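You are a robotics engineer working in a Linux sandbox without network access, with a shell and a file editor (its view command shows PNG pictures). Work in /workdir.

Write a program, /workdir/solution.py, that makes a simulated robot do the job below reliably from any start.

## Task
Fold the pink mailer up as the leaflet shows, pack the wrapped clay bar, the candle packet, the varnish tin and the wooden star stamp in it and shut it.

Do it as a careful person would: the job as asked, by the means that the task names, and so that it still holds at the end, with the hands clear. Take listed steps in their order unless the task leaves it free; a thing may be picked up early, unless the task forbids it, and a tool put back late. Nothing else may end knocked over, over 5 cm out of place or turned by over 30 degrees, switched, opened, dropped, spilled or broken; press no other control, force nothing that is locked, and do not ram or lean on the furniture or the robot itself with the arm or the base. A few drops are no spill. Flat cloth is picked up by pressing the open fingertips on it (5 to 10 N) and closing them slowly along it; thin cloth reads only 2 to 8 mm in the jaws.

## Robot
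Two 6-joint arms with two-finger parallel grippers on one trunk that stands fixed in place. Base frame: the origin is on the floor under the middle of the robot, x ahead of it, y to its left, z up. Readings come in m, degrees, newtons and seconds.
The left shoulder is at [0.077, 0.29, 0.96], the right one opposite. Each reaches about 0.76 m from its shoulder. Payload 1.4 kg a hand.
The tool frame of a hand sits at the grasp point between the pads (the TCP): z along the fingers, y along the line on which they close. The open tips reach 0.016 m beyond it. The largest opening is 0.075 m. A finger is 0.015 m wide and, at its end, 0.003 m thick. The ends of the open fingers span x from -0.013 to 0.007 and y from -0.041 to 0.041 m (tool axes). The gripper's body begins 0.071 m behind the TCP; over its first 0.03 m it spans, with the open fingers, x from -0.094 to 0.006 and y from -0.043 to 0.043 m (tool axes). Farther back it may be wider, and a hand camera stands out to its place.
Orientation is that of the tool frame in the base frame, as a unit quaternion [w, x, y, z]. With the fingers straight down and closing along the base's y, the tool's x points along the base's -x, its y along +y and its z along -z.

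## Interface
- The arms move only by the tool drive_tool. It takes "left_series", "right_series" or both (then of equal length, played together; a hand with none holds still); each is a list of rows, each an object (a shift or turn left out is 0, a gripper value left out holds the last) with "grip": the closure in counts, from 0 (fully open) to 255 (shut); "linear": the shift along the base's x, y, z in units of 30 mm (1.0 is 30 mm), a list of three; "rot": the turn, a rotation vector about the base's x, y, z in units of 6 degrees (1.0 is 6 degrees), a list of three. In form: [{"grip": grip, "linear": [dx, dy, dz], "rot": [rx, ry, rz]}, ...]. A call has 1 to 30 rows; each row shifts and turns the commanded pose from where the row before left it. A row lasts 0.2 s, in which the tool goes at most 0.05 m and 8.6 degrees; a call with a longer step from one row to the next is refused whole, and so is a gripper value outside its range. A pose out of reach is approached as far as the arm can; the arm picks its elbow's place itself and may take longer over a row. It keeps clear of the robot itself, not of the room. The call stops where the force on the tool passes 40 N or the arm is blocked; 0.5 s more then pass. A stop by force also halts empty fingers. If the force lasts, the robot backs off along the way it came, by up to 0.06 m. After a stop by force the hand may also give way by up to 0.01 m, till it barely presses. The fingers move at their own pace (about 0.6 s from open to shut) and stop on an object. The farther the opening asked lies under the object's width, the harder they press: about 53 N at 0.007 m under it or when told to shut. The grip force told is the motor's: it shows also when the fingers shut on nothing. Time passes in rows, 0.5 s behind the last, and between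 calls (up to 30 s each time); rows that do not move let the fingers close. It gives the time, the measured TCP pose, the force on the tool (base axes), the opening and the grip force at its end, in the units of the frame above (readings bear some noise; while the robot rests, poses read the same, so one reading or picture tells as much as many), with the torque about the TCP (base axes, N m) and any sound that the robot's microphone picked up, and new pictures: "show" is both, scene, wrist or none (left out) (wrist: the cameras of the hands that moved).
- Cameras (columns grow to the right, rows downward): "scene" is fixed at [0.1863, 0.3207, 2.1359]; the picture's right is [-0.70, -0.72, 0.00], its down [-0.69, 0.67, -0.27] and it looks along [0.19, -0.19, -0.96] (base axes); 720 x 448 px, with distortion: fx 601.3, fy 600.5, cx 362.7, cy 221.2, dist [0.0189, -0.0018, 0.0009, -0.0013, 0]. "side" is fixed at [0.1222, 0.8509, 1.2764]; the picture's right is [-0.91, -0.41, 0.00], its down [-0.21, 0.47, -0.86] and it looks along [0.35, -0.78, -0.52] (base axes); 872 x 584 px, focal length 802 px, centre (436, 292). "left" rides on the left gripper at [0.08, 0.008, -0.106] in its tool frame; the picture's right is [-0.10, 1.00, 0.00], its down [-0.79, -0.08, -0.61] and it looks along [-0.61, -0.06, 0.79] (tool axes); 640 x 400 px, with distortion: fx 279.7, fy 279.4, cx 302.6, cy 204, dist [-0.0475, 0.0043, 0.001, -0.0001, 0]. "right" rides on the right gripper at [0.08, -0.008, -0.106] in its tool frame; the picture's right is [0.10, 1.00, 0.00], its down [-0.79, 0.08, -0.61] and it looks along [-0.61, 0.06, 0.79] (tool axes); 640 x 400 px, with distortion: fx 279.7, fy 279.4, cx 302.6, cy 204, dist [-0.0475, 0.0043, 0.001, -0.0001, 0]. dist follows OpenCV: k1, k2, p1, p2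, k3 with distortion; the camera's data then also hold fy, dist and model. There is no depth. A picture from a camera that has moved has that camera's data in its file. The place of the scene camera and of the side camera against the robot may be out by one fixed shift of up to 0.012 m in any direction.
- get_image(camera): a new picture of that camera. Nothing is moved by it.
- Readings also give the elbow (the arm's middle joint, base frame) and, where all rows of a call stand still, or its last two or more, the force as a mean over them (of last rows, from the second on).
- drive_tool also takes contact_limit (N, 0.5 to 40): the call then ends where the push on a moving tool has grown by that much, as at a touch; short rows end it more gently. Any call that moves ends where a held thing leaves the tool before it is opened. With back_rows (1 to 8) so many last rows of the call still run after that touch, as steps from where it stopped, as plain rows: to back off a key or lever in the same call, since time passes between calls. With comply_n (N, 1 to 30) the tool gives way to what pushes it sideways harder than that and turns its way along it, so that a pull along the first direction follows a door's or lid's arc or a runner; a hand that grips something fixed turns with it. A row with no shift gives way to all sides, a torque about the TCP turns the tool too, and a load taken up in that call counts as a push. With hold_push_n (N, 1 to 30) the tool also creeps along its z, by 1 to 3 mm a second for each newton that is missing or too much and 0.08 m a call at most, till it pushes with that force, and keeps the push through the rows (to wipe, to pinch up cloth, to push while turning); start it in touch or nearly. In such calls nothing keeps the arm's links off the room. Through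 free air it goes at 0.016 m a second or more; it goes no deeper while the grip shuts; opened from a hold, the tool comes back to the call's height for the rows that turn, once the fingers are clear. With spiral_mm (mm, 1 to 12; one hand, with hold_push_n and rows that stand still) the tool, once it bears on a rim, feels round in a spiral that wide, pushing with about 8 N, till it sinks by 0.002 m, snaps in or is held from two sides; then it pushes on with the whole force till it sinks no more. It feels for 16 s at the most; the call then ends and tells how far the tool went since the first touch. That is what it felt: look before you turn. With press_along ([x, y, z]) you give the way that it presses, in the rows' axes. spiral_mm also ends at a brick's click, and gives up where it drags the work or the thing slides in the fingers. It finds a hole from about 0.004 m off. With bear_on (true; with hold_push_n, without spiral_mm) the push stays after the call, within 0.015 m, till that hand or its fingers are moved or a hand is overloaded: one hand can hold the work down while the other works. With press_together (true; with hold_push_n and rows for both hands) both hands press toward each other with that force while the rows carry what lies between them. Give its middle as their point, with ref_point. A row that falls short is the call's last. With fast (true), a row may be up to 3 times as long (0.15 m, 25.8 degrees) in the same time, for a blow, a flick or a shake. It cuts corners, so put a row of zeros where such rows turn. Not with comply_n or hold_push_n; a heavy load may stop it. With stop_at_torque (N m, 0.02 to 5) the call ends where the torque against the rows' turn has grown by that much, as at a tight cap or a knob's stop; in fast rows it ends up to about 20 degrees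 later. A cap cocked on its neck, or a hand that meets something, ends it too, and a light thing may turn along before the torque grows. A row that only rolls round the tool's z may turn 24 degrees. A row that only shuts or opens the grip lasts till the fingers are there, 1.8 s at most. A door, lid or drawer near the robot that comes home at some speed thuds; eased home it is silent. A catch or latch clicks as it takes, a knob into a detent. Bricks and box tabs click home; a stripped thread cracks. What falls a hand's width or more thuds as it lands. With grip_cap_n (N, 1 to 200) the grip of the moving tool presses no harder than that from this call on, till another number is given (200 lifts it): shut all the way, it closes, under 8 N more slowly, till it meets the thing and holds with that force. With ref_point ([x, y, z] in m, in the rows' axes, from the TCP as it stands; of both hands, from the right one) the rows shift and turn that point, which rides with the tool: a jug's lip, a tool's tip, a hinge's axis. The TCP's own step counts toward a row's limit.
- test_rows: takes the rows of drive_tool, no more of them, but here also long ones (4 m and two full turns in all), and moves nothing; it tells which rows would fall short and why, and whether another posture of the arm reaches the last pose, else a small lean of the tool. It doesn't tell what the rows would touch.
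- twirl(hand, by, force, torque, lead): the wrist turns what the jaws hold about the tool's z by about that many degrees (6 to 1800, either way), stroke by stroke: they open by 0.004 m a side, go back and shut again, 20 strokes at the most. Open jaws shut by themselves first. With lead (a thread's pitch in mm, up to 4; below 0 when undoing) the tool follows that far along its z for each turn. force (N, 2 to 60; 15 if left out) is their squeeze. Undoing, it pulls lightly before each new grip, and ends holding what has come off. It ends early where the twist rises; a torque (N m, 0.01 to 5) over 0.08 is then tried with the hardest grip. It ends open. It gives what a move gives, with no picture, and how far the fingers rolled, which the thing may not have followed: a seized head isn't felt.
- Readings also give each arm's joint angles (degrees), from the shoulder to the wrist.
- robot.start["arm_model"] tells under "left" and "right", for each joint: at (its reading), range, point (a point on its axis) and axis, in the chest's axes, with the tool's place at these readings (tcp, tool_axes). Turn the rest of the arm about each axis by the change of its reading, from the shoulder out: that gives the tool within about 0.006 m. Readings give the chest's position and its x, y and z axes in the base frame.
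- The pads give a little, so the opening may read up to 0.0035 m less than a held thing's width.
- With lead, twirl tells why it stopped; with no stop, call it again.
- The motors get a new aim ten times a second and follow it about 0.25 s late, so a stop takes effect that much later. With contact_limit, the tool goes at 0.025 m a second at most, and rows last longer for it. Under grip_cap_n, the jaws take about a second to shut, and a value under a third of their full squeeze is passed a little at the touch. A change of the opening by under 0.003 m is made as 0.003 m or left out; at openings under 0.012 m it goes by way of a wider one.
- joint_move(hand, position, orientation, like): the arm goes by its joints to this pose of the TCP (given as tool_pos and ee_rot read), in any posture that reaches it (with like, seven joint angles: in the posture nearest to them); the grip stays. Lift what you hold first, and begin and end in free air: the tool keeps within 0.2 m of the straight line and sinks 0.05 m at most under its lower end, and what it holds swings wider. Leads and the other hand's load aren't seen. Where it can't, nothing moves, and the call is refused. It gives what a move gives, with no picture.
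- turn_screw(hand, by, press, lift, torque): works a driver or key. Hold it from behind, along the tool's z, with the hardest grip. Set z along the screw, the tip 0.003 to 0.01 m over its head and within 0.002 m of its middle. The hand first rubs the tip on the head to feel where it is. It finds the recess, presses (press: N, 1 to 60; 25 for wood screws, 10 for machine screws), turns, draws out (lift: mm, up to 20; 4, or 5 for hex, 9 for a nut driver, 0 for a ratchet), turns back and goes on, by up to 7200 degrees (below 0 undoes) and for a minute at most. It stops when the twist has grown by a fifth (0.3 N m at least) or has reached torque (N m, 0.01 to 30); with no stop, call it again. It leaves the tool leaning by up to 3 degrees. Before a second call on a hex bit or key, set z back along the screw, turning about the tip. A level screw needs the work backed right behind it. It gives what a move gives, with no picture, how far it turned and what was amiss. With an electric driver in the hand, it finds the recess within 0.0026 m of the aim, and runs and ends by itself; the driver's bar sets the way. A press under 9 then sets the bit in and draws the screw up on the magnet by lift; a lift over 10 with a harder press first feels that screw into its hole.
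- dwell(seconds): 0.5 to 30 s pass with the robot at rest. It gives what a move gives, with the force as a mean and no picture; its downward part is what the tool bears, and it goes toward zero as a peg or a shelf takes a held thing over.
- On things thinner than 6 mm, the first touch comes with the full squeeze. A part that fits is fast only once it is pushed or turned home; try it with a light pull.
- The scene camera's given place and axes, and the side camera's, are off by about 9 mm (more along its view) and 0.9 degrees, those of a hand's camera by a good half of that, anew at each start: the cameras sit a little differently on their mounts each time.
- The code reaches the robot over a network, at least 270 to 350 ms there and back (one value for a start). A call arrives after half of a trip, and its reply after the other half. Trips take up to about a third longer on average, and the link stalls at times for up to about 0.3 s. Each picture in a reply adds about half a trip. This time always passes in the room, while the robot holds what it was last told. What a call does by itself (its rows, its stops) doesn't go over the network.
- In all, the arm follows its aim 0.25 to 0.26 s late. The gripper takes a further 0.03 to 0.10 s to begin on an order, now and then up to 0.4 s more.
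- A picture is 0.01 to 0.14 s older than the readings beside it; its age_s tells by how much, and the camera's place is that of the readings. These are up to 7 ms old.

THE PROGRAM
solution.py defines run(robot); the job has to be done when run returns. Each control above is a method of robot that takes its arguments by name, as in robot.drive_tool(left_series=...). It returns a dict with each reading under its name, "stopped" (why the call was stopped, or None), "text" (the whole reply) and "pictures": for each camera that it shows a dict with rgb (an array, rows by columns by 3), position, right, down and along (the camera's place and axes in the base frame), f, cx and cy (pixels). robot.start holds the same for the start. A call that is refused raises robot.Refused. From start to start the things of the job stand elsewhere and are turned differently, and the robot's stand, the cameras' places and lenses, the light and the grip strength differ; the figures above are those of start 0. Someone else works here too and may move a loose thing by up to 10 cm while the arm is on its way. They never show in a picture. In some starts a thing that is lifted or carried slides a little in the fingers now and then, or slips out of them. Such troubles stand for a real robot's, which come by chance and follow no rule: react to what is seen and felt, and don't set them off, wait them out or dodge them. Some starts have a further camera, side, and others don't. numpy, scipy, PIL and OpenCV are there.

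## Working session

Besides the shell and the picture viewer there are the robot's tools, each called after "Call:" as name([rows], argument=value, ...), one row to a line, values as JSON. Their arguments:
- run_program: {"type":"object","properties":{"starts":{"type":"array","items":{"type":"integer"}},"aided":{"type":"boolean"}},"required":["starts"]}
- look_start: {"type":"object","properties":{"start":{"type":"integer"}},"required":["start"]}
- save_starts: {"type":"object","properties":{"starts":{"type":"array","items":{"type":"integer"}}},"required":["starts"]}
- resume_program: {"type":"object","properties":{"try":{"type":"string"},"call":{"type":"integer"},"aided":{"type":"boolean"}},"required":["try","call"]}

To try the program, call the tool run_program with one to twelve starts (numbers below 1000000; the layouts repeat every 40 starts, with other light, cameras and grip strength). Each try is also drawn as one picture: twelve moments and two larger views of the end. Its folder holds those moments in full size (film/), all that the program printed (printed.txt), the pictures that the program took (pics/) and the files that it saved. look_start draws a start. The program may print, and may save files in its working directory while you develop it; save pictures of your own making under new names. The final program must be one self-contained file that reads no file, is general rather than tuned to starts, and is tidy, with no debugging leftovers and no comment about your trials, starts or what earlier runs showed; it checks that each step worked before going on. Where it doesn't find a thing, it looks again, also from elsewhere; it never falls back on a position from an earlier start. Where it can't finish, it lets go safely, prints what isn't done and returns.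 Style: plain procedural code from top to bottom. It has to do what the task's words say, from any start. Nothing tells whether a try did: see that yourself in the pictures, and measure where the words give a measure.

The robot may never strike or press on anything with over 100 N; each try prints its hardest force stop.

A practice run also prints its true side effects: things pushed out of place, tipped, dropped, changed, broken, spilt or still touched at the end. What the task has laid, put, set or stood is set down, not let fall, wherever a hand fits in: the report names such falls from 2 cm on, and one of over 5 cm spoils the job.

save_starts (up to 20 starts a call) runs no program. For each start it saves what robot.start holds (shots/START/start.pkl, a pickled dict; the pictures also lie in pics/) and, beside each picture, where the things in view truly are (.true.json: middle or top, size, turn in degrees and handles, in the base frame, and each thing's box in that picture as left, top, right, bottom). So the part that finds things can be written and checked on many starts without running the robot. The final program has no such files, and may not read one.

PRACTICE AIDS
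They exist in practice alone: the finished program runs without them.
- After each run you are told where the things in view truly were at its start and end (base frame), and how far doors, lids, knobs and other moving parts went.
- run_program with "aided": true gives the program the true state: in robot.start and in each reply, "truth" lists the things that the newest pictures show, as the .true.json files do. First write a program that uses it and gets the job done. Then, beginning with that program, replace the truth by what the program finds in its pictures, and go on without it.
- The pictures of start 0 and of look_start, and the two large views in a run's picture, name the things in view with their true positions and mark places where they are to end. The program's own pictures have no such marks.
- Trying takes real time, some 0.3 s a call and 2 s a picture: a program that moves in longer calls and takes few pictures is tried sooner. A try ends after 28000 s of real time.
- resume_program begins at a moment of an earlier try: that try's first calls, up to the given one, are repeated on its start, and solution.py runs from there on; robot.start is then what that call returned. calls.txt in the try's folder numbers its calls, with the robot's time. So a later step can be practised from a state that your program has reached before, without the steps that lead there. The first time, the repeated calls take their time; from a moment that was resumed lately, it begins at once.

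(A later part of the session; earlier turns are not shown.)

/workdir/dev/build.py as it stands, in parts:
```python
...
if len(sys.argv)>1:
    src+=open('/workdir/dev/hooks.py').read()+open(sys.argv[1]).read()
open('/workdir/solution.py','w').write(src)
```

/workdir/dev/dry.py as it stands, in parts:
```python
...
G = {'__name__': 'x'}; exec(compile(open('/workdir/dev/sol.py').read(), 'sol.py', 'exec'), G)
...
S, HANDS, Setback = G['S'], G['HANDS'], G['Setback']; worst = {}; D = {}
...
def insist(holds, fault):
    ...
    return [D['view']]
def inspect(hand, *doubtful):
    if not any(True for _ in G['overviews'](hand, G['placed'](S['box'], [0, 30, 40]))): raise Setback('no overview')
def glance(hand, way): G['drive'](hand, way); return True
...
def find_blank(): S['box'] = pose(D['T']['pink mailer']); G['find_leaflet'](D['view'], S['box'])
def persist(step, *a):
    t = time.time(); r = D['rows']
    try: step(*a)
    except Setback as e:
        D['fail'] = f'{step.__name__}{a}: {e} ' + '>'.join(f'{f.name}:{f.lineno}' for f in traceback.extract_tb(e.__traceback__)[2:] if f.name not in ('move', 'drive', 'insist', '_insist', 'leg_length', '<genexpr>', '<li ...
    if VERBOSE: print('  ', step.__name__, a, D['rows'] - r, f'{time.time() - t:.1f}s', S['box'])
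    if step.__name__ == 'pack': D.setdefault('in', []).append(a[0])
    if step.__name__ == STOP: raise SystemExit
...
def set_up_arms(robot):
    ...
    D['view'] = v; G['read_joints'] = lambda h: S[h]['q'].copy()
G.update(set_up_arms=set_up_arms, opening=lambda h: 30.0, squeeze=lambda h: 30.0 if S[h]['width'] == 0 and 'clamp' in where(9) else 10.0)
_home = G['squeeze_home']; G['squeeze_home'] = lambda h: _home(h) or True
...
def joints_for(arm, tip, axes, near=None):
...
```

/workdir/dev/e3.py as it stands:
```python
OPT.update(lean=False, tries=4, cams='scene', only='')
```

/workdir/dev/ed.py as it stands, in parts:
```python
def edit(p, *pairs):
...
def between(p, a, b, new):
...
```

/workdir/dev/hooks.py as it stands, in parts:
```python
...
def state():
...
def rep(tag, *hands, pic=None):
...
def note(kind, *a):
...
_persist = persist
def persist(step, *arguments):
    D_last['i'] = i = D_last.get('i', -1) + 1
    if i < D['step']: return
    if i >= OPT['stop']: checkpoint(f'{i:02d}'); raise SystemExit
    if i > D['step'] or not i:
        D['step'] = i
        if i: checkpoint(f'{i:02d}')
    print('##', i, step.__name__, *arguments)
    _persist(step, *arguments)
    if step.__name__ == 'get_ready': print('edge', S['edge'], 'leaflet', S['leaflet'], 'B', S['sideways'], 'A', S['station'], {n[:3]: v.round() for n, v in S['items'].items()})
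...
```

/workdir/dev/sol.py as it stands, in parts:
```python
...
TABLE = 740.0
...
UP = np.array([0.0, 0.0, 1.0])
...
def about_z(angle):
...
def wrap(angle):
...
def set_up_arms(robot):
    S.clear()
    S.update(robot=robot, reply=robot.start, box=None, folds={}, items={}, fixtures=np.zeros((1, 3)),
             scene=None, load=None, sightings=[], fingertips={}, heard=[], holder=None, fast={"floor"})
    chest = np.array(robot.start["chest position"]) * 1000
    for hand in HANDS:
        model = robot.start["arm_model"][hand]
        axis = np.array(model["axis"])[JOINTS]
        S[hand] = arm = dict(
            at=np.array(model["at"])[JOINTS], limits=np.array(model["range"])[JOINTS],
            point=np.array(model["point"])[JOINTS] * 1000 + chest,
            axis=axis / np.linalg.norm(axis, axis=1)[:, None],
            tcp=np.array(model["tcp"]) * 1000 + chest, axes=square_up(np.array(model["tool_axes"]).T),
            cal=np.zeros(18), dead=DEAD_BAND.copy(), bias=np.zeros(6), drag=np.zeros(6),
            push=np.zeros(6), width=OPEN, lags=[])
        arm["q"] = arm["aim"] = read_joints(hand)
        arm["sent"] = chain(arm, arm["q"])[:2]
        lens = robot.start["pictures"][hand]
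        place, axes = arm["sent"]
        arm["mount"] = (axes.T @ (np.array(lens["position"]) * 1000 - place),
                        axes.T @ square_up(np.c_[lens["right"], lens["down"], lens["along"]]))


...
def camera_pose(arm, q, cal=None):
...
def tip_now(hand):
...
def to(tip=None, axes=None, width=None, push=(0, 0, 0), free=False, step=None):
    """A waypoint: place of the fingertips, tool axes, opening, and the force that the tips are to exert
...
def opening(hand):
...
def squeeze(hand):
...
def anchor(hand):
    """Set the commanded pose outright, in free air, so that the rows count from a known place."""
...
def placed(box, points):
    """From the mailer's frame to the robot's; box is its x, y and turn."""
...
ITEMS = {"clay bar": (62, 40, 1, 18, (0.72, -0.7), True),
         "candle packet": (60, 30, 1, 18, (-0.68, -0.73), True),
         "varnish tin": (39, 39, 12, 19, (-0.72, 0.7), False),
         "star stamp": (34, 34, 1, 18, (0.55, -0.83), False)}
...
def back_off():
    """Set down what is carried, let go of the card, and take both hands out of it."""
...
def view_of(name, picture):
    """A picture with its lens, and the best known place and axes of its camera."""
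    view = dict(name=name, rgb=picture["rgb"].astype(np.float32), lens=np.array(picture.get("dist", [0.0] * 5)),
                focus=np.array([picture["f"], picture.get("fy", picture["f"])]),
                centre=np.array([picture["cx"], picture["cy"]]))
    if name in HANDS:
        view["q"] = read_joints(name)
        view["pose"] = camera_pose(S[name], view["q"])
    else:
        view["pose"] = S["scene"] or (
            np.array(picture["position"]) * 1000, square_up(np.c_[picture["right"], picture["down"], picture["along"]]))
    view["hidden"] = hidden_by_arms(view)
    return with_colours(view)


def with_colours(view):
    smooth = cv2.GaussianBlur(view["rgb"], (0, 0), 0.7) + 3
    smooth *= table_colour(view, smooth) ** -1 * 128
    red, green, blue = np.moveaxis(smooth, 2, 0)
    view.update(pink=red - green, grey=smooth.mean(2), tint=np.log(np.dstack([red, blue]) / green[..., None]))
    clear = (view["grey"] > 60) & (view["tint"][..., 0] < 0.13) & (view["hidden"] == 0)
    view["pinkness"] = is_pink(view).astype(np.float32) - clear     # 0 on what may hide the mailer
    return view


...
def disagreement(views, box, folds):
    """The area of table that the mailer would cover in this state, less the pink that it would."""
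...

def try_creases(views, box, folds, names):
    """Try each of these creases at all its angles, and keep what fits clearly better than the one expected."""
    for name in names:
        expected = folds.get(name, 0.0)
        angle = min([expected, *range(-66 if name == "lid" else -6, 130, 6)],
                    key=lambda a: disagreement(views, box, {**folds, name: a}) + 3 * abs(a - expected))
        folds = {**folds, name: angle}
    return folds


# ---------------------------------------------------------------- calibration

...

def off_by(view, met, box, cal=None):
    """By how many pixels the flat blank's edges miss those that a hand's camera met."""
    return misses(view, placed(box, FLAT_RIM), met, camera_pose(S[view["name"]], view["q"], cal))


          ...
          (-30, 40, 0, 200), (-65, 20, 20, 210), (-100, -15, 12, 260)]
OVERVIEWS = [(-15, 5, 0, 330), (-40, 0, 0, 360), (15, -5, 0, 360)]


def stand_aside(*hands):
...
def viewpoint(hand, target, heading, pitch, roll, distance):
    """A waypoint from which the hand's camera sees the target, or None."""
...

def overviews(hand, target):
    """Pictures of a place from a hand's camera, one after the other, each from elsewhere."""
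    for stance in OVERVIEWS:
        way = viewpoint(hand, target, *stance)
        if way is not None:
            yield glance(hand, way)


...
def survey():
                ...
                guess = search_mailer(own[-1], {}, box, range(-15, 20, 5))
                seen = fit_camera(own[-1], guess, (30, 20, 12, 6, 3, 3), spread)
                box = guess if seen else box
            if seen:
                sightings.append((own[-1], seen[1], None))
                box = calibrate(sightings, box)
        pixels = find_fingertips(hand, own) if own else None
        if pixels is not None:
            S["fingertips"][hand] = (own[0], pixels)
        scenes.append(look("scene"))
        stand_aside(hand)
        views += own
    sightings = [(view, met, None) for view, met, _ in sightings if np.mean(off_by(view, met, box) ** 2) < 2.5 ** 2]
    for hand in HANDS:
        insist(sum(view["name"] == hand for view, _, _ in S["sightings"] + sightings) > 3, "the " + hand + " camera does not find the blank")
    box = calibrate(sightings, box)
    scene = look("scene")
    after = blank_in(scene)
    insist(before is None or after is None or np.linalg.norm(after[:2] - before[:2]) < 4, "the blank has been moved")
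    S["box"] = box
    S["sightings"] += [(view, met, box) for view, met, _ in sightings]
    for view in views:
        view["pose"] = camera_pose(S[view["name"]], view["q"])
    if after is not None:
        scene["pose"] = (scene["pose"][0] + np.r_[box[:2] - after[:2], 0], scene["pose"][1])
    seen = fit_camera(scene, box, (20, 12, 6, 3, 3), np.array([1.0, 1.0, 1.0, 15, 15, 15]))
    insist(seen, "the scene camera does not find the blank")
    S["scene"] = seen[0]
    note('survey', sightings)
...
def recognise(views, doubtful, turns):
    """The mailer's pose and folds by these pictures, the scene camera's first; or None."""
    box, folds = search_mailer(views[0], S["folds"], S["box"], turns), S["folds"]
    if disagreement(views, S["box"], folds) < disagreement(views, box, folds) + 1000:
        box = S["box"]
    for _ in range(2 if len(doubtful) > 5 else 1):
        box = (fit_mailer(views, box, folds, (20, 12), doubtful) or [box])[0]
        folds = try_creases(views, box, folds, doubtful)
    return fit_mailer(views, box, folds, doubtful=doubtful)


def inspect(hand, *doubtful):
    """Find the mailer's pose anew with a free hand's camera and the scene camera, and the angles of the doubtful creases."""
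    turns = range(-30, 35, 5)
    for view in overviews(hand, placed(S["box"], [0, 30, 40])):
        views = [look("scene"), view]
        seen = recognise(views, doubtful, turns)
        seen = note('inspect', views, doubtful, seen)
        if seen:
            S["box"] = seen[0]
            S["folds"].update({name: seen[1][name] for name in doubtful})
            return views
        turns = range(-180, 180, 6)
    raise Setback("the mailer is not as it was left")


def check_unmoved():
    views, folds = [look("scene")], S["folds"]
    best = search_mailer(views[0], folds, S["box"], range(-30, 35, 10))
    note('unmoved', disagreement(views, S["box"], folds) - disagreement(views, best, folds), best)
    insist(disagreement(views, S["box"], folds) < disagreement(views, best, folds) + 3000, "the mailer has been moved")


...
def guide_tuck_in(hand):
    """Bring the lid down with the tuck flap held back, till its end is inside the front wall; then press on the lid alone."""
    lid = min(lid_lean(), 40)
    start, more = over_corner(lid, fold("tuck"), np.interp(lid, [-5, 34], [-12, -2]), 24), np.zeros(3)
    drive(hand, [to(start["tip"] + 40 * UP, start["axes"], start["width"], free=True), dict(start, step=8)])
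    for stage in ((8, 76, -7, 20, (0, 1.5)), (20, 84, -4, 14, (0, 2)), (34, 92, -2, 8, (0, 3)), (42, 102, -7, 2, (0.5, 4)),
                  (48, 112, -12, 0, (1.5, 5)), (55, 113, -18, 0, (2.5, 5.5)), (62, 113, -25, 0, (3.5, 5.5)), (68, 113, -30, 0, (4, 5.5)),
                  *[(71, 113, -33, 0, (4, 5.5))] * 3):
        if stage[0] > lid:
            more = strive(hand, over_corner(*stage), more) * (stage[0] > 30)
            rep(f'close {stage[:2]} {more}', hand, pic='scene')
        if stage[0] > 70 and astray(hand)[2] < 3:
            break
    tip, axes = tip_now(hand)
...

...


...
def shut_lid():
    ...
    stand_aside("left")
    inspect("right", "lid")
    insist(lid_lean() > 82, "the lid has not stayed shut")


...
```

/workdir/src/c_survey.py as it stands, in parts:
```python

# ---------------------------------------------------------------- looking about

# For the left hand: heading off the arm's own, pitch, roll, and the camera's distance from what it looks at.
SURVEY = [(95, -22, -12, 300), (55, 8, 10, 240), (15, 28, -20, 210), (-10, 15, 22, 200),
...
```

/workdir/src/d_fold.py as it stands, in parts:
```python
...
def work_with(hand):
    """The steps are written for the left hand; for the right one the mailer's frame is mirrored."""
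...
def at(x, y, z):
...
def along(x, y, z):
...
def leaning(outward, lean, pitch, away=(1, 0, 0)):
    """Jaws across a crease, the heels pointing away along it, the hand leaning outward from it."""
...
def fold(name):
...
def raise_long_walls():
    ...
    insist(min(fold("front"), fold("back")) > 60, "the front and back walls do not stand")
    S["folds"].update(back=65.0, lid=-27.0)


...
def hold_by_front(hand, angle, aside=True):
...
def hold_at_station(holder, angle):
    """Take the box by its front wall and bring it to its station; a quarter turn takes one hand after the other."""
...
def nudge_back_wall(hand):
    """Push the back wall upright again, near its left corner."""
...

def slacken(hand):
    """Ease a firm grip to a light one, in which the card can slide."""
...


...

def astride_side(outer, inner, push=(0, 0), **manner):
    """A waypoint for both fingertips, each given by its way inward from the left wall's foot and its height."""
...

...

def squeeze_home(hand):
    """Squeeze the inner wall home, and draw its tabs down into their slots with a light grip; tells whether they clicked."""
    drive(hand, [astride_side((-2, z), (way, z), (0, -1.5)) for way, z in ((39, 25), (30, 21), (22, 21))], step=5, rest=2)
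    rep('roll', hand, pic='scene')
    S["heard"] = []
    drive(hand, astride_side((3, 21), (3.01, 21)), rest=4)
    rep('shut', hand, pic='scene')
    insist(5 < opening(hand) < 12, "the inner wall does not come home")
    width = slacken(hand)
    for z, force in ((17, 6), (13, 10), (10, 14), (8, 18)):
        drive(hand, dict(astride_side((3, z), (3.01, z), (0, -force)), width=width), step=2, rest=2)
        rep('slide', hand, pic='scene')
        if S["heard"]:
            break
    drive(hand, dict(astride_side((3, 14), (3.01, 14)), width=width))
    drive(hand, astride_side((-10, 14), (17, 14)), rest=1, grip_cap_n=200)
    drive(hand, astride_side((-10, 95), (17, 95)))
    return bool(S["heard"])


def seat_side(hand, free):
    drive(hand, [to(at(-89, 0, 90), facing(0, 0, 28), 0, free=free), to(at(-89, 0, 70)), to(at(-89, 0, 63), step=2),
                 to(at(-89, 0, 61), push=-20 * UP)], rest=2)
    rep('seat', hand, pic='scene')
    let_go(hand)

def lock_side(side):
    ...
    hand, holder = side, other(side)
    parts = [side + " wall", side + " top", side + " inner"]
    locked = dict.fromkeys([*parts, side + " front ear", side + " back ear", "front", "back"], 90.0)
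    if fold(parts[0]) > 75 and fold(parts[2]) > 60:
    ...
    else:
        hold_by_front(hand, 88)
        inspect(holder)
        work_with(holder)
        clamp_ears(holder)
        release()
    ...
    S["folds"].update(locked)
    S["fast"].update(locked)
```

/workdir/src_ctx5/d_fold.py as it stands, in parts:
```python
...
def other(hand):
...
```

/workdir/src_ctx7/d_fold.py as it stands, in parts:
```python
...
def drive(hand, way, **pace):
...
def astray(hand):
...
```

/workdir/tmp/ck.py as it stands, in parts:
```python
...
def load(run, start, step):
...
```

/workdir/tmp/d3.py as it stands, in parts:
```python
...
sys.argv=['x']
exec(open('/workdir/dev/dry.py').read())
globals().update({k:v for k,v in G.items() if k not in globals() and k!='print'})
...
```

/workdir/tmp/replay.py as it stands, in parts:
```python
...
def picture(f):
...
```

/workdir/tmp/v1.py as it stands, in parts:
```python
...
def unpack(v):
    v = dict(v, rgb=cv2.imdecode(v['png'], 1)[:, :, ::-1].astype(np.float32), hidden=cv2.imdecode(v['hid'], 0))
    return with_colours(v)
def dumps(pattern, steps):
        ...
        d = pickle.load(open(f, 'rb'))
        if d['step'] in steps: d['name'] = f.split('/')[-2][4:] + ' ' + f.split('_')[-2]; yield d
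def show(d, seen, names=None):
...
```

```bash
cd /workdir && python3 - <<'EOF'
import sys; sys.path.insert(0,'dev')
from ed import *
# ---- vision
edit('b_see',
('rgb=picture["rgb"].astype(np.float32)', 'rgb=picture["rgb"]'),
('cv2.GaussianBlur(view["rgb"], (0, 0), 0.7) + 3', 'cv2.GaussianBlur(view["rgb"].astype(np.float32), (0, 0), 0.7) + 3'))
between('b_see', 'def try_creases(', '# ---------------------------------------------------------------- calibration' if 0 else None, '''def side_parts(side):
    return [side + " wall", side + " top", side + " inner"]


ROLLED = [(90, 90, 90), (50, 45, 65), (48, 40, 20), (44, 0, 0)]       # a side wall that is locked, or has sprung back


def try_creases(views, box, folds, names):
    """Try these creases at all their angles, and keep what fits clearly better than what is expected."""
    sides = [side for side in HANDS if side + " inner" in names]
    trials = [[{name: angle} for angle in range(-66 if name == "lid" else -6, 130, 6)] for name in names if name.split()[0] not in sides]
    folds = {**dict.fromkeys(names, 0.0), **folds}
    for states in trials + [[dict(zip(side_parts(side), angles)) for angles in ROLLED] for side in sides]:
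        best = min([{}, *states], key=lambda state: disagreement(views, box, {**folds, **state})
                   + 3 * max([abs(angle - folds[name]) for name, angle in state.items()], default=0))
        folds = {**folds, **best}
    return folds
''')
edit('c_survey',
('''OVERVIEWS = [(-15, 5, 0, 330), (-40, 0, 0, 360), (15, -5, 0, 360)]
''','''OVERVIEWS = [(-15, 5, 0, 330), (-40, 0, 0, 360), (15, -5, 0, 360)]
LOW_VIEWS = [(-65, 22, 0, 320), (-50, 18, 0, 320), (-35, 15, 0, 320)]
'''),
('def overviews(hand, target):', 'def overviews(hand, target, stances=OVERVIEWS):'),
('for stance in OVERVIEWS:', 'for stance in stances:'),
('def inspect(hand, *doubtful):', 'def inspect(hand, *doubtful, stances=OVERVIEWS):'),
('for view in overviews(hand, placed(S["box"], [0, 30, 40])):', 'for view in overviews(hand, placed(S["box"], [0, 30, 40]), stances):'),
('for _ in range(2 if len(doubtful) > 5 else 1):', 'for _ in range(2 if "back" in doubtful else 1):'),
('S["fingertips"][hand] = (own[0], pixels)', 'S["fingertips"][hand] = (without_picture(own[0]), pixels)'),
('S["sightings"] += [(view, met, box) for view, met, _ in sightings]', 'S["sightings"] += [(without_picture(view), met, box) for view, met, _ in sightings]'),
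('''def off_by(''','''def without_picture(view):
    return {key: view[key] for key in ("name", "q", "lens", "focus", "centre")}


def off_by('''),
('''    insist(disagreement(views, S["box"], folds) < disagreement(views, best, folds) + 3000, "the mailer has been moved")''',
'''    insist(np.linalg.norm(best[:2] - S["box"][:2]) < 25 and abs(wrap(best[2] - S["box"][2])) < 15
           or disagreement(views, S["box"], folds) < disagreement(views, best, folds) + 3000, "the mailer has been moved")'''))
# ---- side walls
between('d_fold', 'def slacken(hand):', 'def astride_side(', '''def grip_lightly(hand, force):
    """Ease or close the grip to one in which the card can slide."""
    for again in range(3):
        drive(hand, to(width=0), rest=10, grip_cap_n=force - 0.5 * again)
        rep(f'light g{squeeze(hand)}', hand)
        if squeeze(hand) < force + 8:
            return
    raise Setback("the " + hand + " grip does not ease")


def clamp_ears(hand):
    """Take both ears of a side in one light pinch and draw them down to the floor.

    The back ear goes along, and with it the back wall comes upright; the pads slide on the front ear."""
    axes = leaning(along(-1, 0, 0), 0, 46)
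    drive(hand, [to(at(-90, 16, 155), axes, 36, free=True), to(at(-90, 16, 40), step=20)], rest=1)
    drive(hand, to(at(-90, 16, 32), width=20), step=5, rest=2, grip_cap_n=200)
    drive(hand, to(at(-90, 16, 25.5) - astray(hand) * [0.5, 0.5, 1]), step=3, rest=2)
    grip_lightly(hand, 10)
    insist(1.5 < opening(hand) < 7, "the jaws have missed the ears")
    for push in (5, 8, 12, 16, 20):
        drive(hand, to(at(-90, 7, 4), push=-push * UP, step=3), rest=1)
        if tip_now(hand)[0][2] < TABLE + 10.5 - 0.17 * push:
            drive(hand, to(push=-push * UP), rest=3, grip_cap_n=200)
            drive(hand, to(push=-14 * UP), rest=1)
            rep(f'firm {push} g{squeeze(hand)}', hand, pic='scene')
            return
    raise Setback("the ears do not come level")


''')
between('d_fold', 'def squeeze_home(hand):', 'def seat_side(', '''def squeeze_home(hand):
    """Squeeze the inner wall home, and draw its tabs down into their slots with a light grip; tells whether they clicked."""
    drive(hand, astride_side((-2, 25), (39, 25), (0, -1.5)), step=5)
    S["heard"] = []
    for down in (3, 6, 9):
        drive(hand, [astride_side((-2, z), (way, z), (0, -down)) for way, z in ((31, 21), (22, 18))], step=5, rest=2)
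        rep('roll', hand, pic='scene')
        drive(hand, astride_side((3, 18), (3.01, 18), (0, -down)), rest=4)
        rep('shut', hand, pic='scene')
        if opening(hand) < 11:
            break
    insist(5 < opening(hand) < 11, "the inner wall does not come home")
    grip_lightly(hand, 8)
    for z, force, grip in ((15, 6, 8), (13, 10, 8), (11, 15, 11), (9, 20, 14), (7, 24, 17)):
        drive(hand, astride_side((3, z), (3.01, z), (0, -force)), step=2, rest=2, grip_cap_n=grip)
        rep(f'slide g{squeeze(hand)}', hand, pic='scene')
        if S["heard"] or tip_now(hand)[0][2] < TABLE + 6:
            break
    drive(hand, astride_side((3, 14), (3.01, 14)))
    drive(hand, astride_side((-10, 14), (17, 14)), rest=1, grip_cap_n=200)
    drive(hand, astride_side((-10, 95), (17, 95)))
    return bool(S["heard"])


''')
edit('d_fold',
('''    parts = [side + " wall", side + " top", side + " inner"]
''','''    parts = side_parts(side)
'''),
('''    S["fast"].update(locked)''', ''),
('''        hold_by_front(hand, 88)
        inspect(holder)
        work_with(holder)
''','''        hold_at_station(hand, 88)
        inspect(holder)
        work_with(holder)
        if fold("back") < 58:
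            nudge_back_wall(holder)
'''),
('S["folds"].update(back=65.0, lid=-27.0)', 'S["folds"].update(back=67.0, lid=-27.0)'))
s=open('src/d_fold.py').read().rstrip()+'\n'; open('src/d_fold.py','w').write(s)
edit('a_core', (', fast={"floor"})', ')'))
edit('e_lid',
('np.interp(lid, [-5, 34], [-12, -2])', 'np.interp(lid, [-12, -3, 34], [-22, -15, -2])'),
('inspect("right", "lid")', 'inspect("right", "lid", stances=LOW_VIEWS)'))
between('f_run', 'def persist(', None, '''def persist(creases, step, *arguments):
    """Do a step; after a setback let go, look at the mailer and the creases that the step bends, and try anew."""
    for tries_left in (3, 2, 1, 0):
        try:
            if tries_left < 3:
                stand_aside(*HANDS)
                for hand in HANDS:
                    anchor(hand)
                if S["scene"]:
                    inspect("left", *creases)
                    stand_aside("left")
            return step(*arguments)
        except Setback as trouble:
            print("Setback:", trouble)
            note('setback', trouble)
            back_off()
            if not tries_left:
                raise


def steps():
    """What each step is for, the creases that it bends, and the step itself."""
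    yield "find the mailer and the things", [], get_ready
    for name in ITEMS:
        yield "move the " + name + " out of the way", [], clear_away, name
    yield "lay the blank in reach", [], lay_blank
    yield "raise the front and back walls", ["back", "lid", "front"], raise_long_walls
    sides = other(S.get("first", "left")), S.get("first", "left")
    for side in sides:
        yield "fold the " + side + " ears in", ["back", side + " wall", side + " front ear", side + " back ear"], fold_ears, side
    for side, walls in zip(sides, (["back", "front"], [])):
        yield "roll and lock the " + side + " wall", walls + side_parts(side), lock_side, side
    for name in ITEMS:
        yield "pack the " + name, [], pack, name
    yield "see that all four things are in", [], check_contents
    yield "fold the lid's flaps", ["lid", "tuck", "left wing", "right wing"], fold_lid_flaps
    yield "shut the lid", ["lid", "tuck"], shut_lid


def run(robot):
    set_up_arms(robot)
    to_do, outcome = steps(), "The mailer is folded, packed and shut."
    for what, *step in to_do:
        try:
            persist(*step)
        except Setback:
            outcome = "Not done: " + "; ".join([what] + [later[0] for later in to_do])
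    for hand in HANDS:
        with suppress(Setback):
            stand_aside(hand)
    print(outcome)
''')
edit('dev/hooks.py', ('def persist(step, *arguments):', 'def persist(creases, step, *arguments):'), ('_persist(step, *arguments)', '_persist(creases, step, *arguments)'))
edit('dev/dry.py', ('def persist(step, *a):', 'def persist(creases, step, *a):'), ('def inspect(hand, *doubtful):', 'def inspect(hand, *doubtful, stances=None):'),
 ("[0, 30, 40]))): raise", "[0, 30, 40]), stances or G['OVERVIEWS'])): raise"))
edit('tmp/v1.py', ('[:, :, ::-1].astype(np.float32)', '[:, :, ::-1].copy()'))
EOF
python3 dev/build.py dev/e3.py; cat > tmp/v3.py <<'EOF'
import sys; sys.path.insert(0,'/workdir/tmp')
from v1 import *
for d in dumps('08[38]_*', [9, 10]):
    sides=[s for s in HANDS if s+' inner' in d['doubtful']]
    if not sides: continue
    log=open(f"/workdir/runs/{d['run']}/out.txt").read(); side=re.search(rf"## {d['step']} lock_side (\w+)", log)[1]
    retry=len(d['doubtful'])>3
    if d['run'][:3]=='083' and not retry: continue
    f=dict(d['folds']); names=(['back','front'] if retry and d['step']==9 else [])+side_parts(side)
    S.update(box=d['box'], folds=f); t=time.time()
    d['name']=d['run']+' '+d['name'][-3:]+(' R' if retry else '  ')
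    show(d, recognise([unpack(v) for v in d['views']], names, range(-30, 35, 5)), names)
EOF
sed -i "s/d\['name'\] = f.split/d['run'] = f.split('\/')[-2]; d['name'] = f.split/" tmp/v1.py; export OMP_NUM_THREADS=1 OPENBLAS_NUM_THREADS=1; python3 tmp/v3.py
```

```text
083_start14 021 R 10 [-1.9 -0.3 -0.7] RO=86/nan RT=89/nan RI=90/nan
083_start14 023 R 10 [-1.3 -1.1 -1.1] RO=119/nan RT=-0/nan RI=-0/nan
083_start14 025 R 10 [-0.7 -0.8 -0.7] RO=119/nan RT=-0/nan RI=-0/nan
083_start4 019 R 10 [-2.  -0.6 -0. ] LO=89/90 LT=90/82 LI=90/97
083_start4 021 R 10 [-1.4  1.6 -0.3] LO=90/90 LT=2/82 LI=1/97
083_start4 023 R 10 [-1.9  0.9 -0.1] LO=90/90 LT=0/82 LI=0/98
083_start7 023 R 10 [-2.5  0.1 -0.8] LO=89/90 LT=90/70 LI=90/108
088_start1 025   9 [-2.   0.2 -0.1] LO=90/90 LT=90/88 LI=90/92
088_start1 027   10 [1.8 0.  0.1] RO=89/90 RT=90/89 RI=90/90
088_start10 016   9 [-3.5 -1.4 -0.1] LO=89/90 LT=90/90 LI=90/89
088_start10 018   10 [ 0.3 -0.4 -0.8] RO=88/90 RT=90/89 RI=90/90
088_start16 018 R 9 [3.  4.9 2.2] B=85/83 F=85/88 RO=91/nan RT=90/nan RI=90/nan
088_start16 021   9 [ 0.1 -0.9  0.5] RO=91/nan RT=90/83 RI=90/nan
088_start16 022   9 [3.4 0.3 0. ] RO=89/90 RT=90/89 RI=90/90
088_start16 024   10 [-0.5 -0.9  0.6] LO=89/nan LT=90/83 LI=90/nan
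088_start16 025   10 [ 0.7 -0.2  0.8] LO=86/90 LT=90/89 LI=90/90
088_start18 015 R 9 [-1.1  0.2 -0.8] B=53/55 F=82/80 LO=41/41 LT=1/1 LI=2/1
088_start18 017 R 9 [-1.8 -1.  -0.9] B=54/57 F=82/80 LO=40/40 LT=1/1 LI=2/1
088_start18 019 R 9 [-1.8 -0.5 -0. ] B=55/58 F=82/80 LO=40/40 LT=1/1 LI=3/1
088_start2 016 R 9 [-1.2 -1.4  0.7] B=52/57 F=83/80 RO=43/nan RT=-0/nan RI=-0/nan
088_start2 018 R 9 [ 0.5 -0.2  0.5] B=58/60 F=82/80 RO=42/nan RT=1/nan RI=1/nan
088_start2 020 R 9 [-0.1  0.2  0.5] B=60/60 F=81/80 RO=37/nan RT=4/nan RI=4/nan
088_start21 020   9 [-2.8  1.6  0.3] LO=92/90 LT=90/89 LI=90/90
088_start21 022   10 [-0.8  2.9  0.7] RO=86/90 RT=90/89 RI=90/90
088_start3 017   9 [ 2.2 -2.6 -0.5] LO=48/nan LT=44/41 LI=64/70
088_start3 018 R 9 [ 0.3 -4.6 -0.7] B=66/72 F=82/79 LO=47/51 LT=28/41 LI=79/69
088_start3 021   9 [-0.8 -1.9 -0.4] LO=48/nan LT=43/41 LI=63/70
088_start3 022 R 9 [ 0.5 -2.7 -0.4] B=68/72 F=82/79 LO=47/51 LT=27/41 LI=78/69
088_start3 025   9 [ 0.2 -2.3 -0.4] LO=47/nan LT=41/41 LI=20/70
088_start3 026 R 9 [ 1.2 -4.7  0.1] B=67/72 F=82/79 LO=46/51 LT=28/41 LI=74/69
088_start3 029   9 [ 0.1 -2.5 -0.5] LO=47/nan LT=44/41 LI=63/70
088_start8 017 R 9 [-0.  -0.2  0.5] B=72/73 F=81/80 RO=51/nan RT=41/nan RI=21/nan
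088_start8 020   9 [ 2.2 -0.4  0.7] RO=88/90 RT=90/88 RI=90/91
088_start8 022   10 [-0.6 -0.9  0.5] LO=88/90 LT=90/90 LI=90/89Traceback (most recent call last):
  File "<stdin>", line 25, in <module>
  File "/workdir/dev/ed.py", line 5, in edit
    assert s.count(a)==1, (p, a, s.count(a))
           ^^^^^^^^^^^^^
AssertionError: ('/workdir/src/c_survey.py', 'def off_by(', 0)
```

```bash
cd /workdir && ls runs/088_start1 | grep -vE "^(ck_|v_)"; tail -5 src/b_see.py; git status 2>/dev/null | head -2
```

```text
calls.txt
film
film.png
out.txt
pics
printed.txt
solution.py
    for states in trials + [[dict(zip(side_parts(side), angles)) for angles in ROLLED] for side in sides]:
        best = min([{}, *states], key=lambda state: disagreement(views, box, {**folds, **state})
                   + 3 * max([abs(angle - folds[name]) for name, angle in state.items()], default=0))
        folds = {**folds, **best}
    return folds
```

```bash
cd /workdir && python3 - <<'EOF'
import sys; sys.path.insert(0,'dev')
from ed import *
old=open('runs/088_start1/solution.py').read()
a=old.index('\n\n# ---------------------------------------------------------------- calibration'); b=old.index('\n\n# ---------------------------------------------------------------- looking about')
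cur=open('src/c_survey.py').read(); assert cur.startswith('\n\n# ---------------------------------------------------------------- looking about')
open('src/c_survey.py','w').write(old[a:b]+cur)
edit('c_survey',
('''OVERVIEWS = [(-15, 5, 0, 330), (-40, 0, 0, 360), (15, -5, 0, 360)]
''','''OVERVIEWS = [(-15, 5, 0, 330), (-40, 0, 0, 360), (15, -5, 0, 360)]
LOW_VIEWS = [(-65, 22, 0, 320), (-50, 18, 0, 320), (-35, 15, 0, 320)]
'''),
('def overviews(hand, target):', 'def overviews(hand, target, stances=OVERVIEWS):'),
('for stance in OVERVIEWS:', 'for stance in stances:'),
('def inspect(hand, *doubtful):', 'def inspect(hand, *doubtful, stances=OVERVIEWS):'),
('for view in overviews(hand, placed(S["box"], [0, 30, 40])):', 'for view in overviews(hand, placed(S["box"], [0, 30, 40]), stances):'),
('for _ in range(2 if len(doubtful) > 5 else 1):', 'for _ in range(2 if "back" in doubtful else 1):'),
('S["fingertips"][hand] = (own[0], pixels)', 'S["fingertips"][hand] = (without_picture(own[0]), pixels)'),
('S["sightings"] += [(view, met, box) for view, met, _ in sightings]', 'S["sightings"] += [(without_picture(view), met, box) for view, met, _ in sightings]'),
('''def off_by(''','''def without_picture(view):
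    return {key: view[key] for key in ("name", "q", "lens", "focus", "centre")}


def off_by('''),
('''    insist(disagreement(views, S["box"], folds) < disagreement(views, best, folds) + 3000, "the mailer has been moved")''',
'''    insist(np.linalg.norm(best[:2] - S["box"][:2]) < 25 and abs(wrap(best[2] - S["box"][2])) < 15
           or disagreement(views, S["box"], folds) < disagreement(views, best, folds) + 3000, "the mailer has been moved")'''))
# ---- side walls
between('d_fold', 'def slacken(hand):', 'def astride_side(', '''def grip_lightly(hand, force):
    """Ease or close the grip to one in which the card can slide."""
    for again in range(3):
        drive(hand, to(width=0), rest=10, grip_cap_n=force - 0.5 * again)
        rep(f'light g{squeeze(hand)}', hand)
        if squeeze(hand) < force + 8:
            return
    raise Setback("the " + hand + " grip does not ease")


def clamp_ears(hand):
    """Take both ears of a side in one light pinch and draw them down to the floor.

    The back ear goes along, and with it the back wall comes upright; the pads slide on the front ear."""
    axes = leaning(along(-1, 0, 0), 0, 46)
    drive(hand, [to(at(-90, 16, 155), axes, 36, free=True), to(at(-90, 16, 40), step=20)], rest=1)
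    drive(hand, to(at(-90, 16, 32), width=20), step=5, rest=2, grip_cap_n=200)
    drive(hand, to(at(-90, 16, 25.5) - astray(hand) * [0.5, 0.5, 1]), step=3, rest=2)
    grip_lightly(hand, 10)
    insist(1.5 < opening(hand) < 7, "the jaws have missed the ears")
    for push in (5, 8, 12, 16, 20):
        drive(hand, to(at(-90, 7, 4), push=-push * UP, step=3), rest=1)
        if tip_now(hand)[0][2] < TABLE + 10.5 - 0.17 * push:
            drive(hand, to(push=-push * UP), rest=3, grip_cap_n=200)
            drive(hand, to(push=-14 * UP), rest=1)
            rep(f'firm {push} g{squeeze(hand)}', hand, pic='scene')
            return
    raise Setback("the ears do not come level")


''')
between('d_fold', 'def squeeze_home(hand):', 'def seat_side(', '''def squeeze_home(hand):
    """Squeeze the inner wall home, and draw its tabs down into their slots with a light grip; tells whether they clicked."""
    drive(hand, astride_side((-2, 25), (39, 25), (0, -1.5)), step=5)
    S["heard"] = []
    for down in (3, 6, 9):
        drive(hand, [astride_side((-2, z), (way, z), (0, -down)) for way, z in ((31, 21), (22, 18))], step=5, rest=2)
        rep('roll', hand, pic='scene')
        drive(hand, astride_side((3, 18), (3.01, 18), (0, -down)), rest=4)
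        rep('shut', hand, pic='scene')
        if opening(hand) < 11:
            break
    insist(5 < opening(hand) < 11, "the inner wall does not come home")
    grip_lightly(hand, 8)
    for z, force, grip in ((15, 6, 8), (13, 10, 8), (11, 15, 11), (9, 20, 14), (7, 24, 17)):
        drive(hand, astride_side((3, z), (3.01, z), (0, -force)), step=2, rest=2, grip_cap_n=grip)
        rep(f'slide g{squeeze(hand)}', hand, pic='scene')
        if S["heard"] or tip_now(hand)[0][2] < TABLE + 6:
            break
    drive(hand, astride_side((3, 14), (3.01, 14)))
    drive(hand, astride_side((-10, 14), (17, 14)), rest=1, grip_cap_n=200)
    drive(hand, astride_side((-10, 95), (17, 95)))
    return bool(S["heard"])


''')
edit('d_fold',
('''    parts = [side + " wall", side + " top", side + " inner"]
''','''    parts = side_parts(side)
'''),
('''    S["fast"].update(locked)''', ''),
('''        hold_by_front(hand, 88)
        inspect(holder)
        work_with(holder)
''','''        hold_at_station(hand, 88)
        inspect(holder)
        work_with(holder)
        if fold("back") < 58:
            nudge_back_wall(holder)
'''),
('S["folds"].update(back=65.0, lid=-27.0)', 'S["folds"].update(back=67.0, lid=-27.0)'))
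s=open('src/d_fold.py').read().rstrip()+'\n'; open('src/d_fold.py','w').write(s)
edit('a_core', (', fast={"floor"})', ')'))
edit('e_lid',
('np.interp(lid, [-5, 34], [-12, -2])', 'np.interp(lid, [-12, -3, 34], [-22, -15, -2])'),
('inspect("right", "lid")', 'inspect("right", "lid", stances=LOW_VIEWS)'))
between('f_run', 'def persist(', None, '''def persist(creases, step, *arguments):
    """Do a step; after a setback let go, look at the mailer and the creases that the step bends, and try anew."""
    for tries_left in (3, 2, 1, 0):
        try:
            if tries_left < 3:
                stand_aside(*HANDS)
                for hand in HANDS:
                    anchor(hand)
                if S["scene"]:
                    inspect("left", *creases)
                    stand_aside("left")
            return step(*arguments)
        except Setback as trouble:
            print("Setback:", trouble)
            note('setback', trouble)
            back_off()
            if not tries_left:
                raise


def steps():
    """What each step is for, the creases that it bends, and the step itself."""
    yield "find the mailer and the things", [], get_ready
    for name in ITEMS:
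        yield "move the " + name + " out of the way", [], clear_away, name
    yield "lay the blank in reach", [], lay_blank
    yield "raise the front and back walls", ["back", "lid", "front"], raise_long_walls
    sides = other(S.get("first", "left")), S.get("first", "left")
    for side in sides:
        yield "fold the " + side + " ears in", ["back", side + " wall", side + " front ear", side + " back ear"], fold_ears, side
    for side, walls in zip(sides, (["back", "front"], [])):
        yield "roll and lock the " + side + " wall", walls + side_parts(side), lock_side, side
    for name in ITEMS:
        yield "pack the " + name, [], pack, name
    yield "see that all four things are in", [], check_contents
    yield "fold the lid's flaps", ["lid", "tuck", "left wing", "right wing"], fold_lid_flaps
    yield "shut the lid", ["lid", "tuck"], shut_lid


def run(robot):
    set_up_arms(robot)
    to_do, outcome = steps(), "The mailer is folded, packed and shut."
    for what, *step in to_do:
        try:
            persist(*step)
        except Setback:
            outcome = "Not done: " + "; ".join([what] + [later[0] for later in to_do])
    for hand in HANDS:
        with suppress(Setback):
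            stand_aside(hand)
    print(outcome)
''')
edit('/workdir/dev/hooks.py', ('def persist(step, *arguments):', 'def persist(creases, step, *arguments):'), ('_persist(step, *arguments)', '_persist(creases, step, *arguments)'))
edit('/workdir/dev/dry.py', ('def persist(step, *a):', 'def persist(creases, step, *a):'), ('def inspect(hand, *doubtful):', 'def inspect(hand, *doubtful, stances=None):'),
 ("[0, 30, 40]))): raise", "[0, 30, 40]), stances or G['OVERVIEWS'])): raise"))
edit('/workdir/tmp/v1.py', ('[:, :, ::-1].astype(np.float32)', '[:, :, ::-1].copy()'))
EOF
python3 dev/build.py dev/e3.py; diff <(python3 -c "
s=open('/workdir/runs/088_start1/solution.py').read(); import re; print('\n'.join(sorted(set(re.findall(r'^def (\w+)', s, re.M)))))") <(python3 -c "
s=open('/workdir/solution.py').read(); import re; print('\n'.join(sorted(set(re.findall(r'^def (\w+)', s, re.M)))))"); rm -rf src_ctx12; cp -r src src_ctx12
```

```text
75a76
> grip_lightly
161a163
> side_parts
163d164
< slacken
198a200
> without_picture
```

```bash
cd /workdir && export OMP_NUM_THREADS=1 OPENBLAS_NUM_THREADS=1 && (python3 dev/dry.py 27 38 24 > tmp/d1.txt & python3 dev/dry.py 17 29 34 > tmp/d2.txt; wait; cat tmp/d1.txt tmp/d2.txt | cut -c1-170); cat > tmp/w2.py <<'EOF'
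import sys; sys.path.insert(0,'/workdir/tmp')
from ck import *
load('088', 16, 17); S['folds'].update(lid=90.,tuck=92.)
for st in LOW_VIEWS:
    w=viewpoint('right', placed(S['box'],[0,30,40]), *st)
    if w is None: print(st,None); continue
    q,room=joints_for(S['right'],w['tip'],w['axes']); c=camera_pose(S['right'],q)[0]
    print(st, round(room), (c-placed(S['box'],[0,0,0]))@about_z(S['box'][2]), (w['tip']-placed(S['box'],[0,0,0]))@about_z(S['box'][2]))
EOF
python3 tmp/w2.py; /usr/bin/time -v python3 -c "import sys; sys.path.insert(0,'/workdir/dev'); import sol" 2>&1 | grep Maxim
```

```text
27 box [ 395. -176.  -56.] edge 245 B [440. -65.   0.] A 425.0 rows 2371 parks 2 slides 2 12s
   FAIL lock_side('right',): the left grip does not ease clamp_ears:1869>grip_lightly:1858
38 box [467. -57. 180.] edge 300 B [440.  65. 180.] A 425.0 rows 2530 parks 4 slides 1 11s
   FAIL lock_side('left',): the right grip does not ease clamp_ears:1869>grip_lightly:1858
24 box [294. -54. -72.] edge 155 B [358.7 -65.    0. ] A 406.0 rows 2406 parks 2 slides 3 12s
   FAIL lock_side('right',): the left grip does not ease clamp_ears:1869>grip_lightly:1858
17 box [313. -55. -79.] edge 200 B [424.9 -65.    0. ] A 425.0 rows 2563 parks 3 slides 3 13s
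   FAIL lock_side('right',): the left grip does not ease clamp_ears:1869>grip_lightly:1858
29 box [ 264. -199. -101.] edge 175 B [393.5  65.  180. ] A 425.0 rows 2561 parks 3 slides 3 14s
   FAIL lock_side('left',): the right grip does not ease clamp_ears:1869>grip_lightly:1858
     body park:1410>set_down:1378 11.6 left
34 box [ 398. -140.  112.] edge 180 B [331.3  65.  180. ] A 395.0 rows 2350 parks 2 slides 2 11s
   FAIL lock_side('left',): the right grip does not ease clamp_ears:1869>grip_lightly:1858
     body lay_blank:2193>slide_blank:1571 -3.2 left
     body <genexpr>:1650>scoop:1606 10.4 right
(-65, 22, 0, 320) 20 [276.9  16.9 199.5] [156.2  25.6 118.8]
(-50, 18, 0, 320) 30 [253.1 -50.1 218.4] [144.3 -12.6 129.4]
(-35, 15, 0, 320) 36 [ 215.9 -107.2  232. ] [124.4 -45.6 137.2]
```

```bash
cd /workdir && export OMP_NUM_THREADS=1 OPENBLAS_NUM_THREADS=1 && sed -i "s/squeeze=lambda h: 30.0 if S\[h\]\['width'\] == 0 and 'clamp' in where(9) else 10.0/squeeze=lambda h: 10.0/" dev/dry.py && (python3 dev/dry.py 27 24 > tmp/d1.txt & python3 dev/dry.py 29 34 > tmp/d2.txt; wait; cat tmp/d1.txt tmp/d2.txt | cut -c1-170)
```

```text
27 box [ 395. -176.  -56.] edge 245 B [440. -65.   0.] A 425.0 rows 4824 parks 2 slides 2 20s
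24 box [294. -54. -72.] edge 155 B [358.7 -65.    0. ] A 406.0 rows 4848 parks 2 slides 3 21s
29 box [ 264. -199. -101.] edge 175 B [393.5  65.  180. ] A 425.0 rows 5050 parks 3 slides 3 21s
     body park:1410>set_down:1378 11.6 left
34 box [ 398. -140.  112.] edge 180 B [331.3  65.  180. ] A 395.0 rows 4828 parks 2 slides 2 20s
     body lay_blank:2193>slide_blank:1571 -3.2 left
     body <genexpr>:1650>scoop:1606 10.4 right
     body lock_side:1955>clamp_ears:1875 10.3 right
     body pick_up:1335>travel:565 7.8 left
     body put_in:1424>pick_up:1349 5.9 left
     body put_in:1424>pick_up:1350 9.1 left
     body put_in:1424>pick_up:1353 9.2 left
     body put_in:1424>pick_up:1354 9.0 left
     REACH fold_lid_flaps:2060>bend_tuck:2013 5.2 right J4 q=[ 24.  41. 136. -83.  59. -86.] tip=[507. -40. 885.]
```

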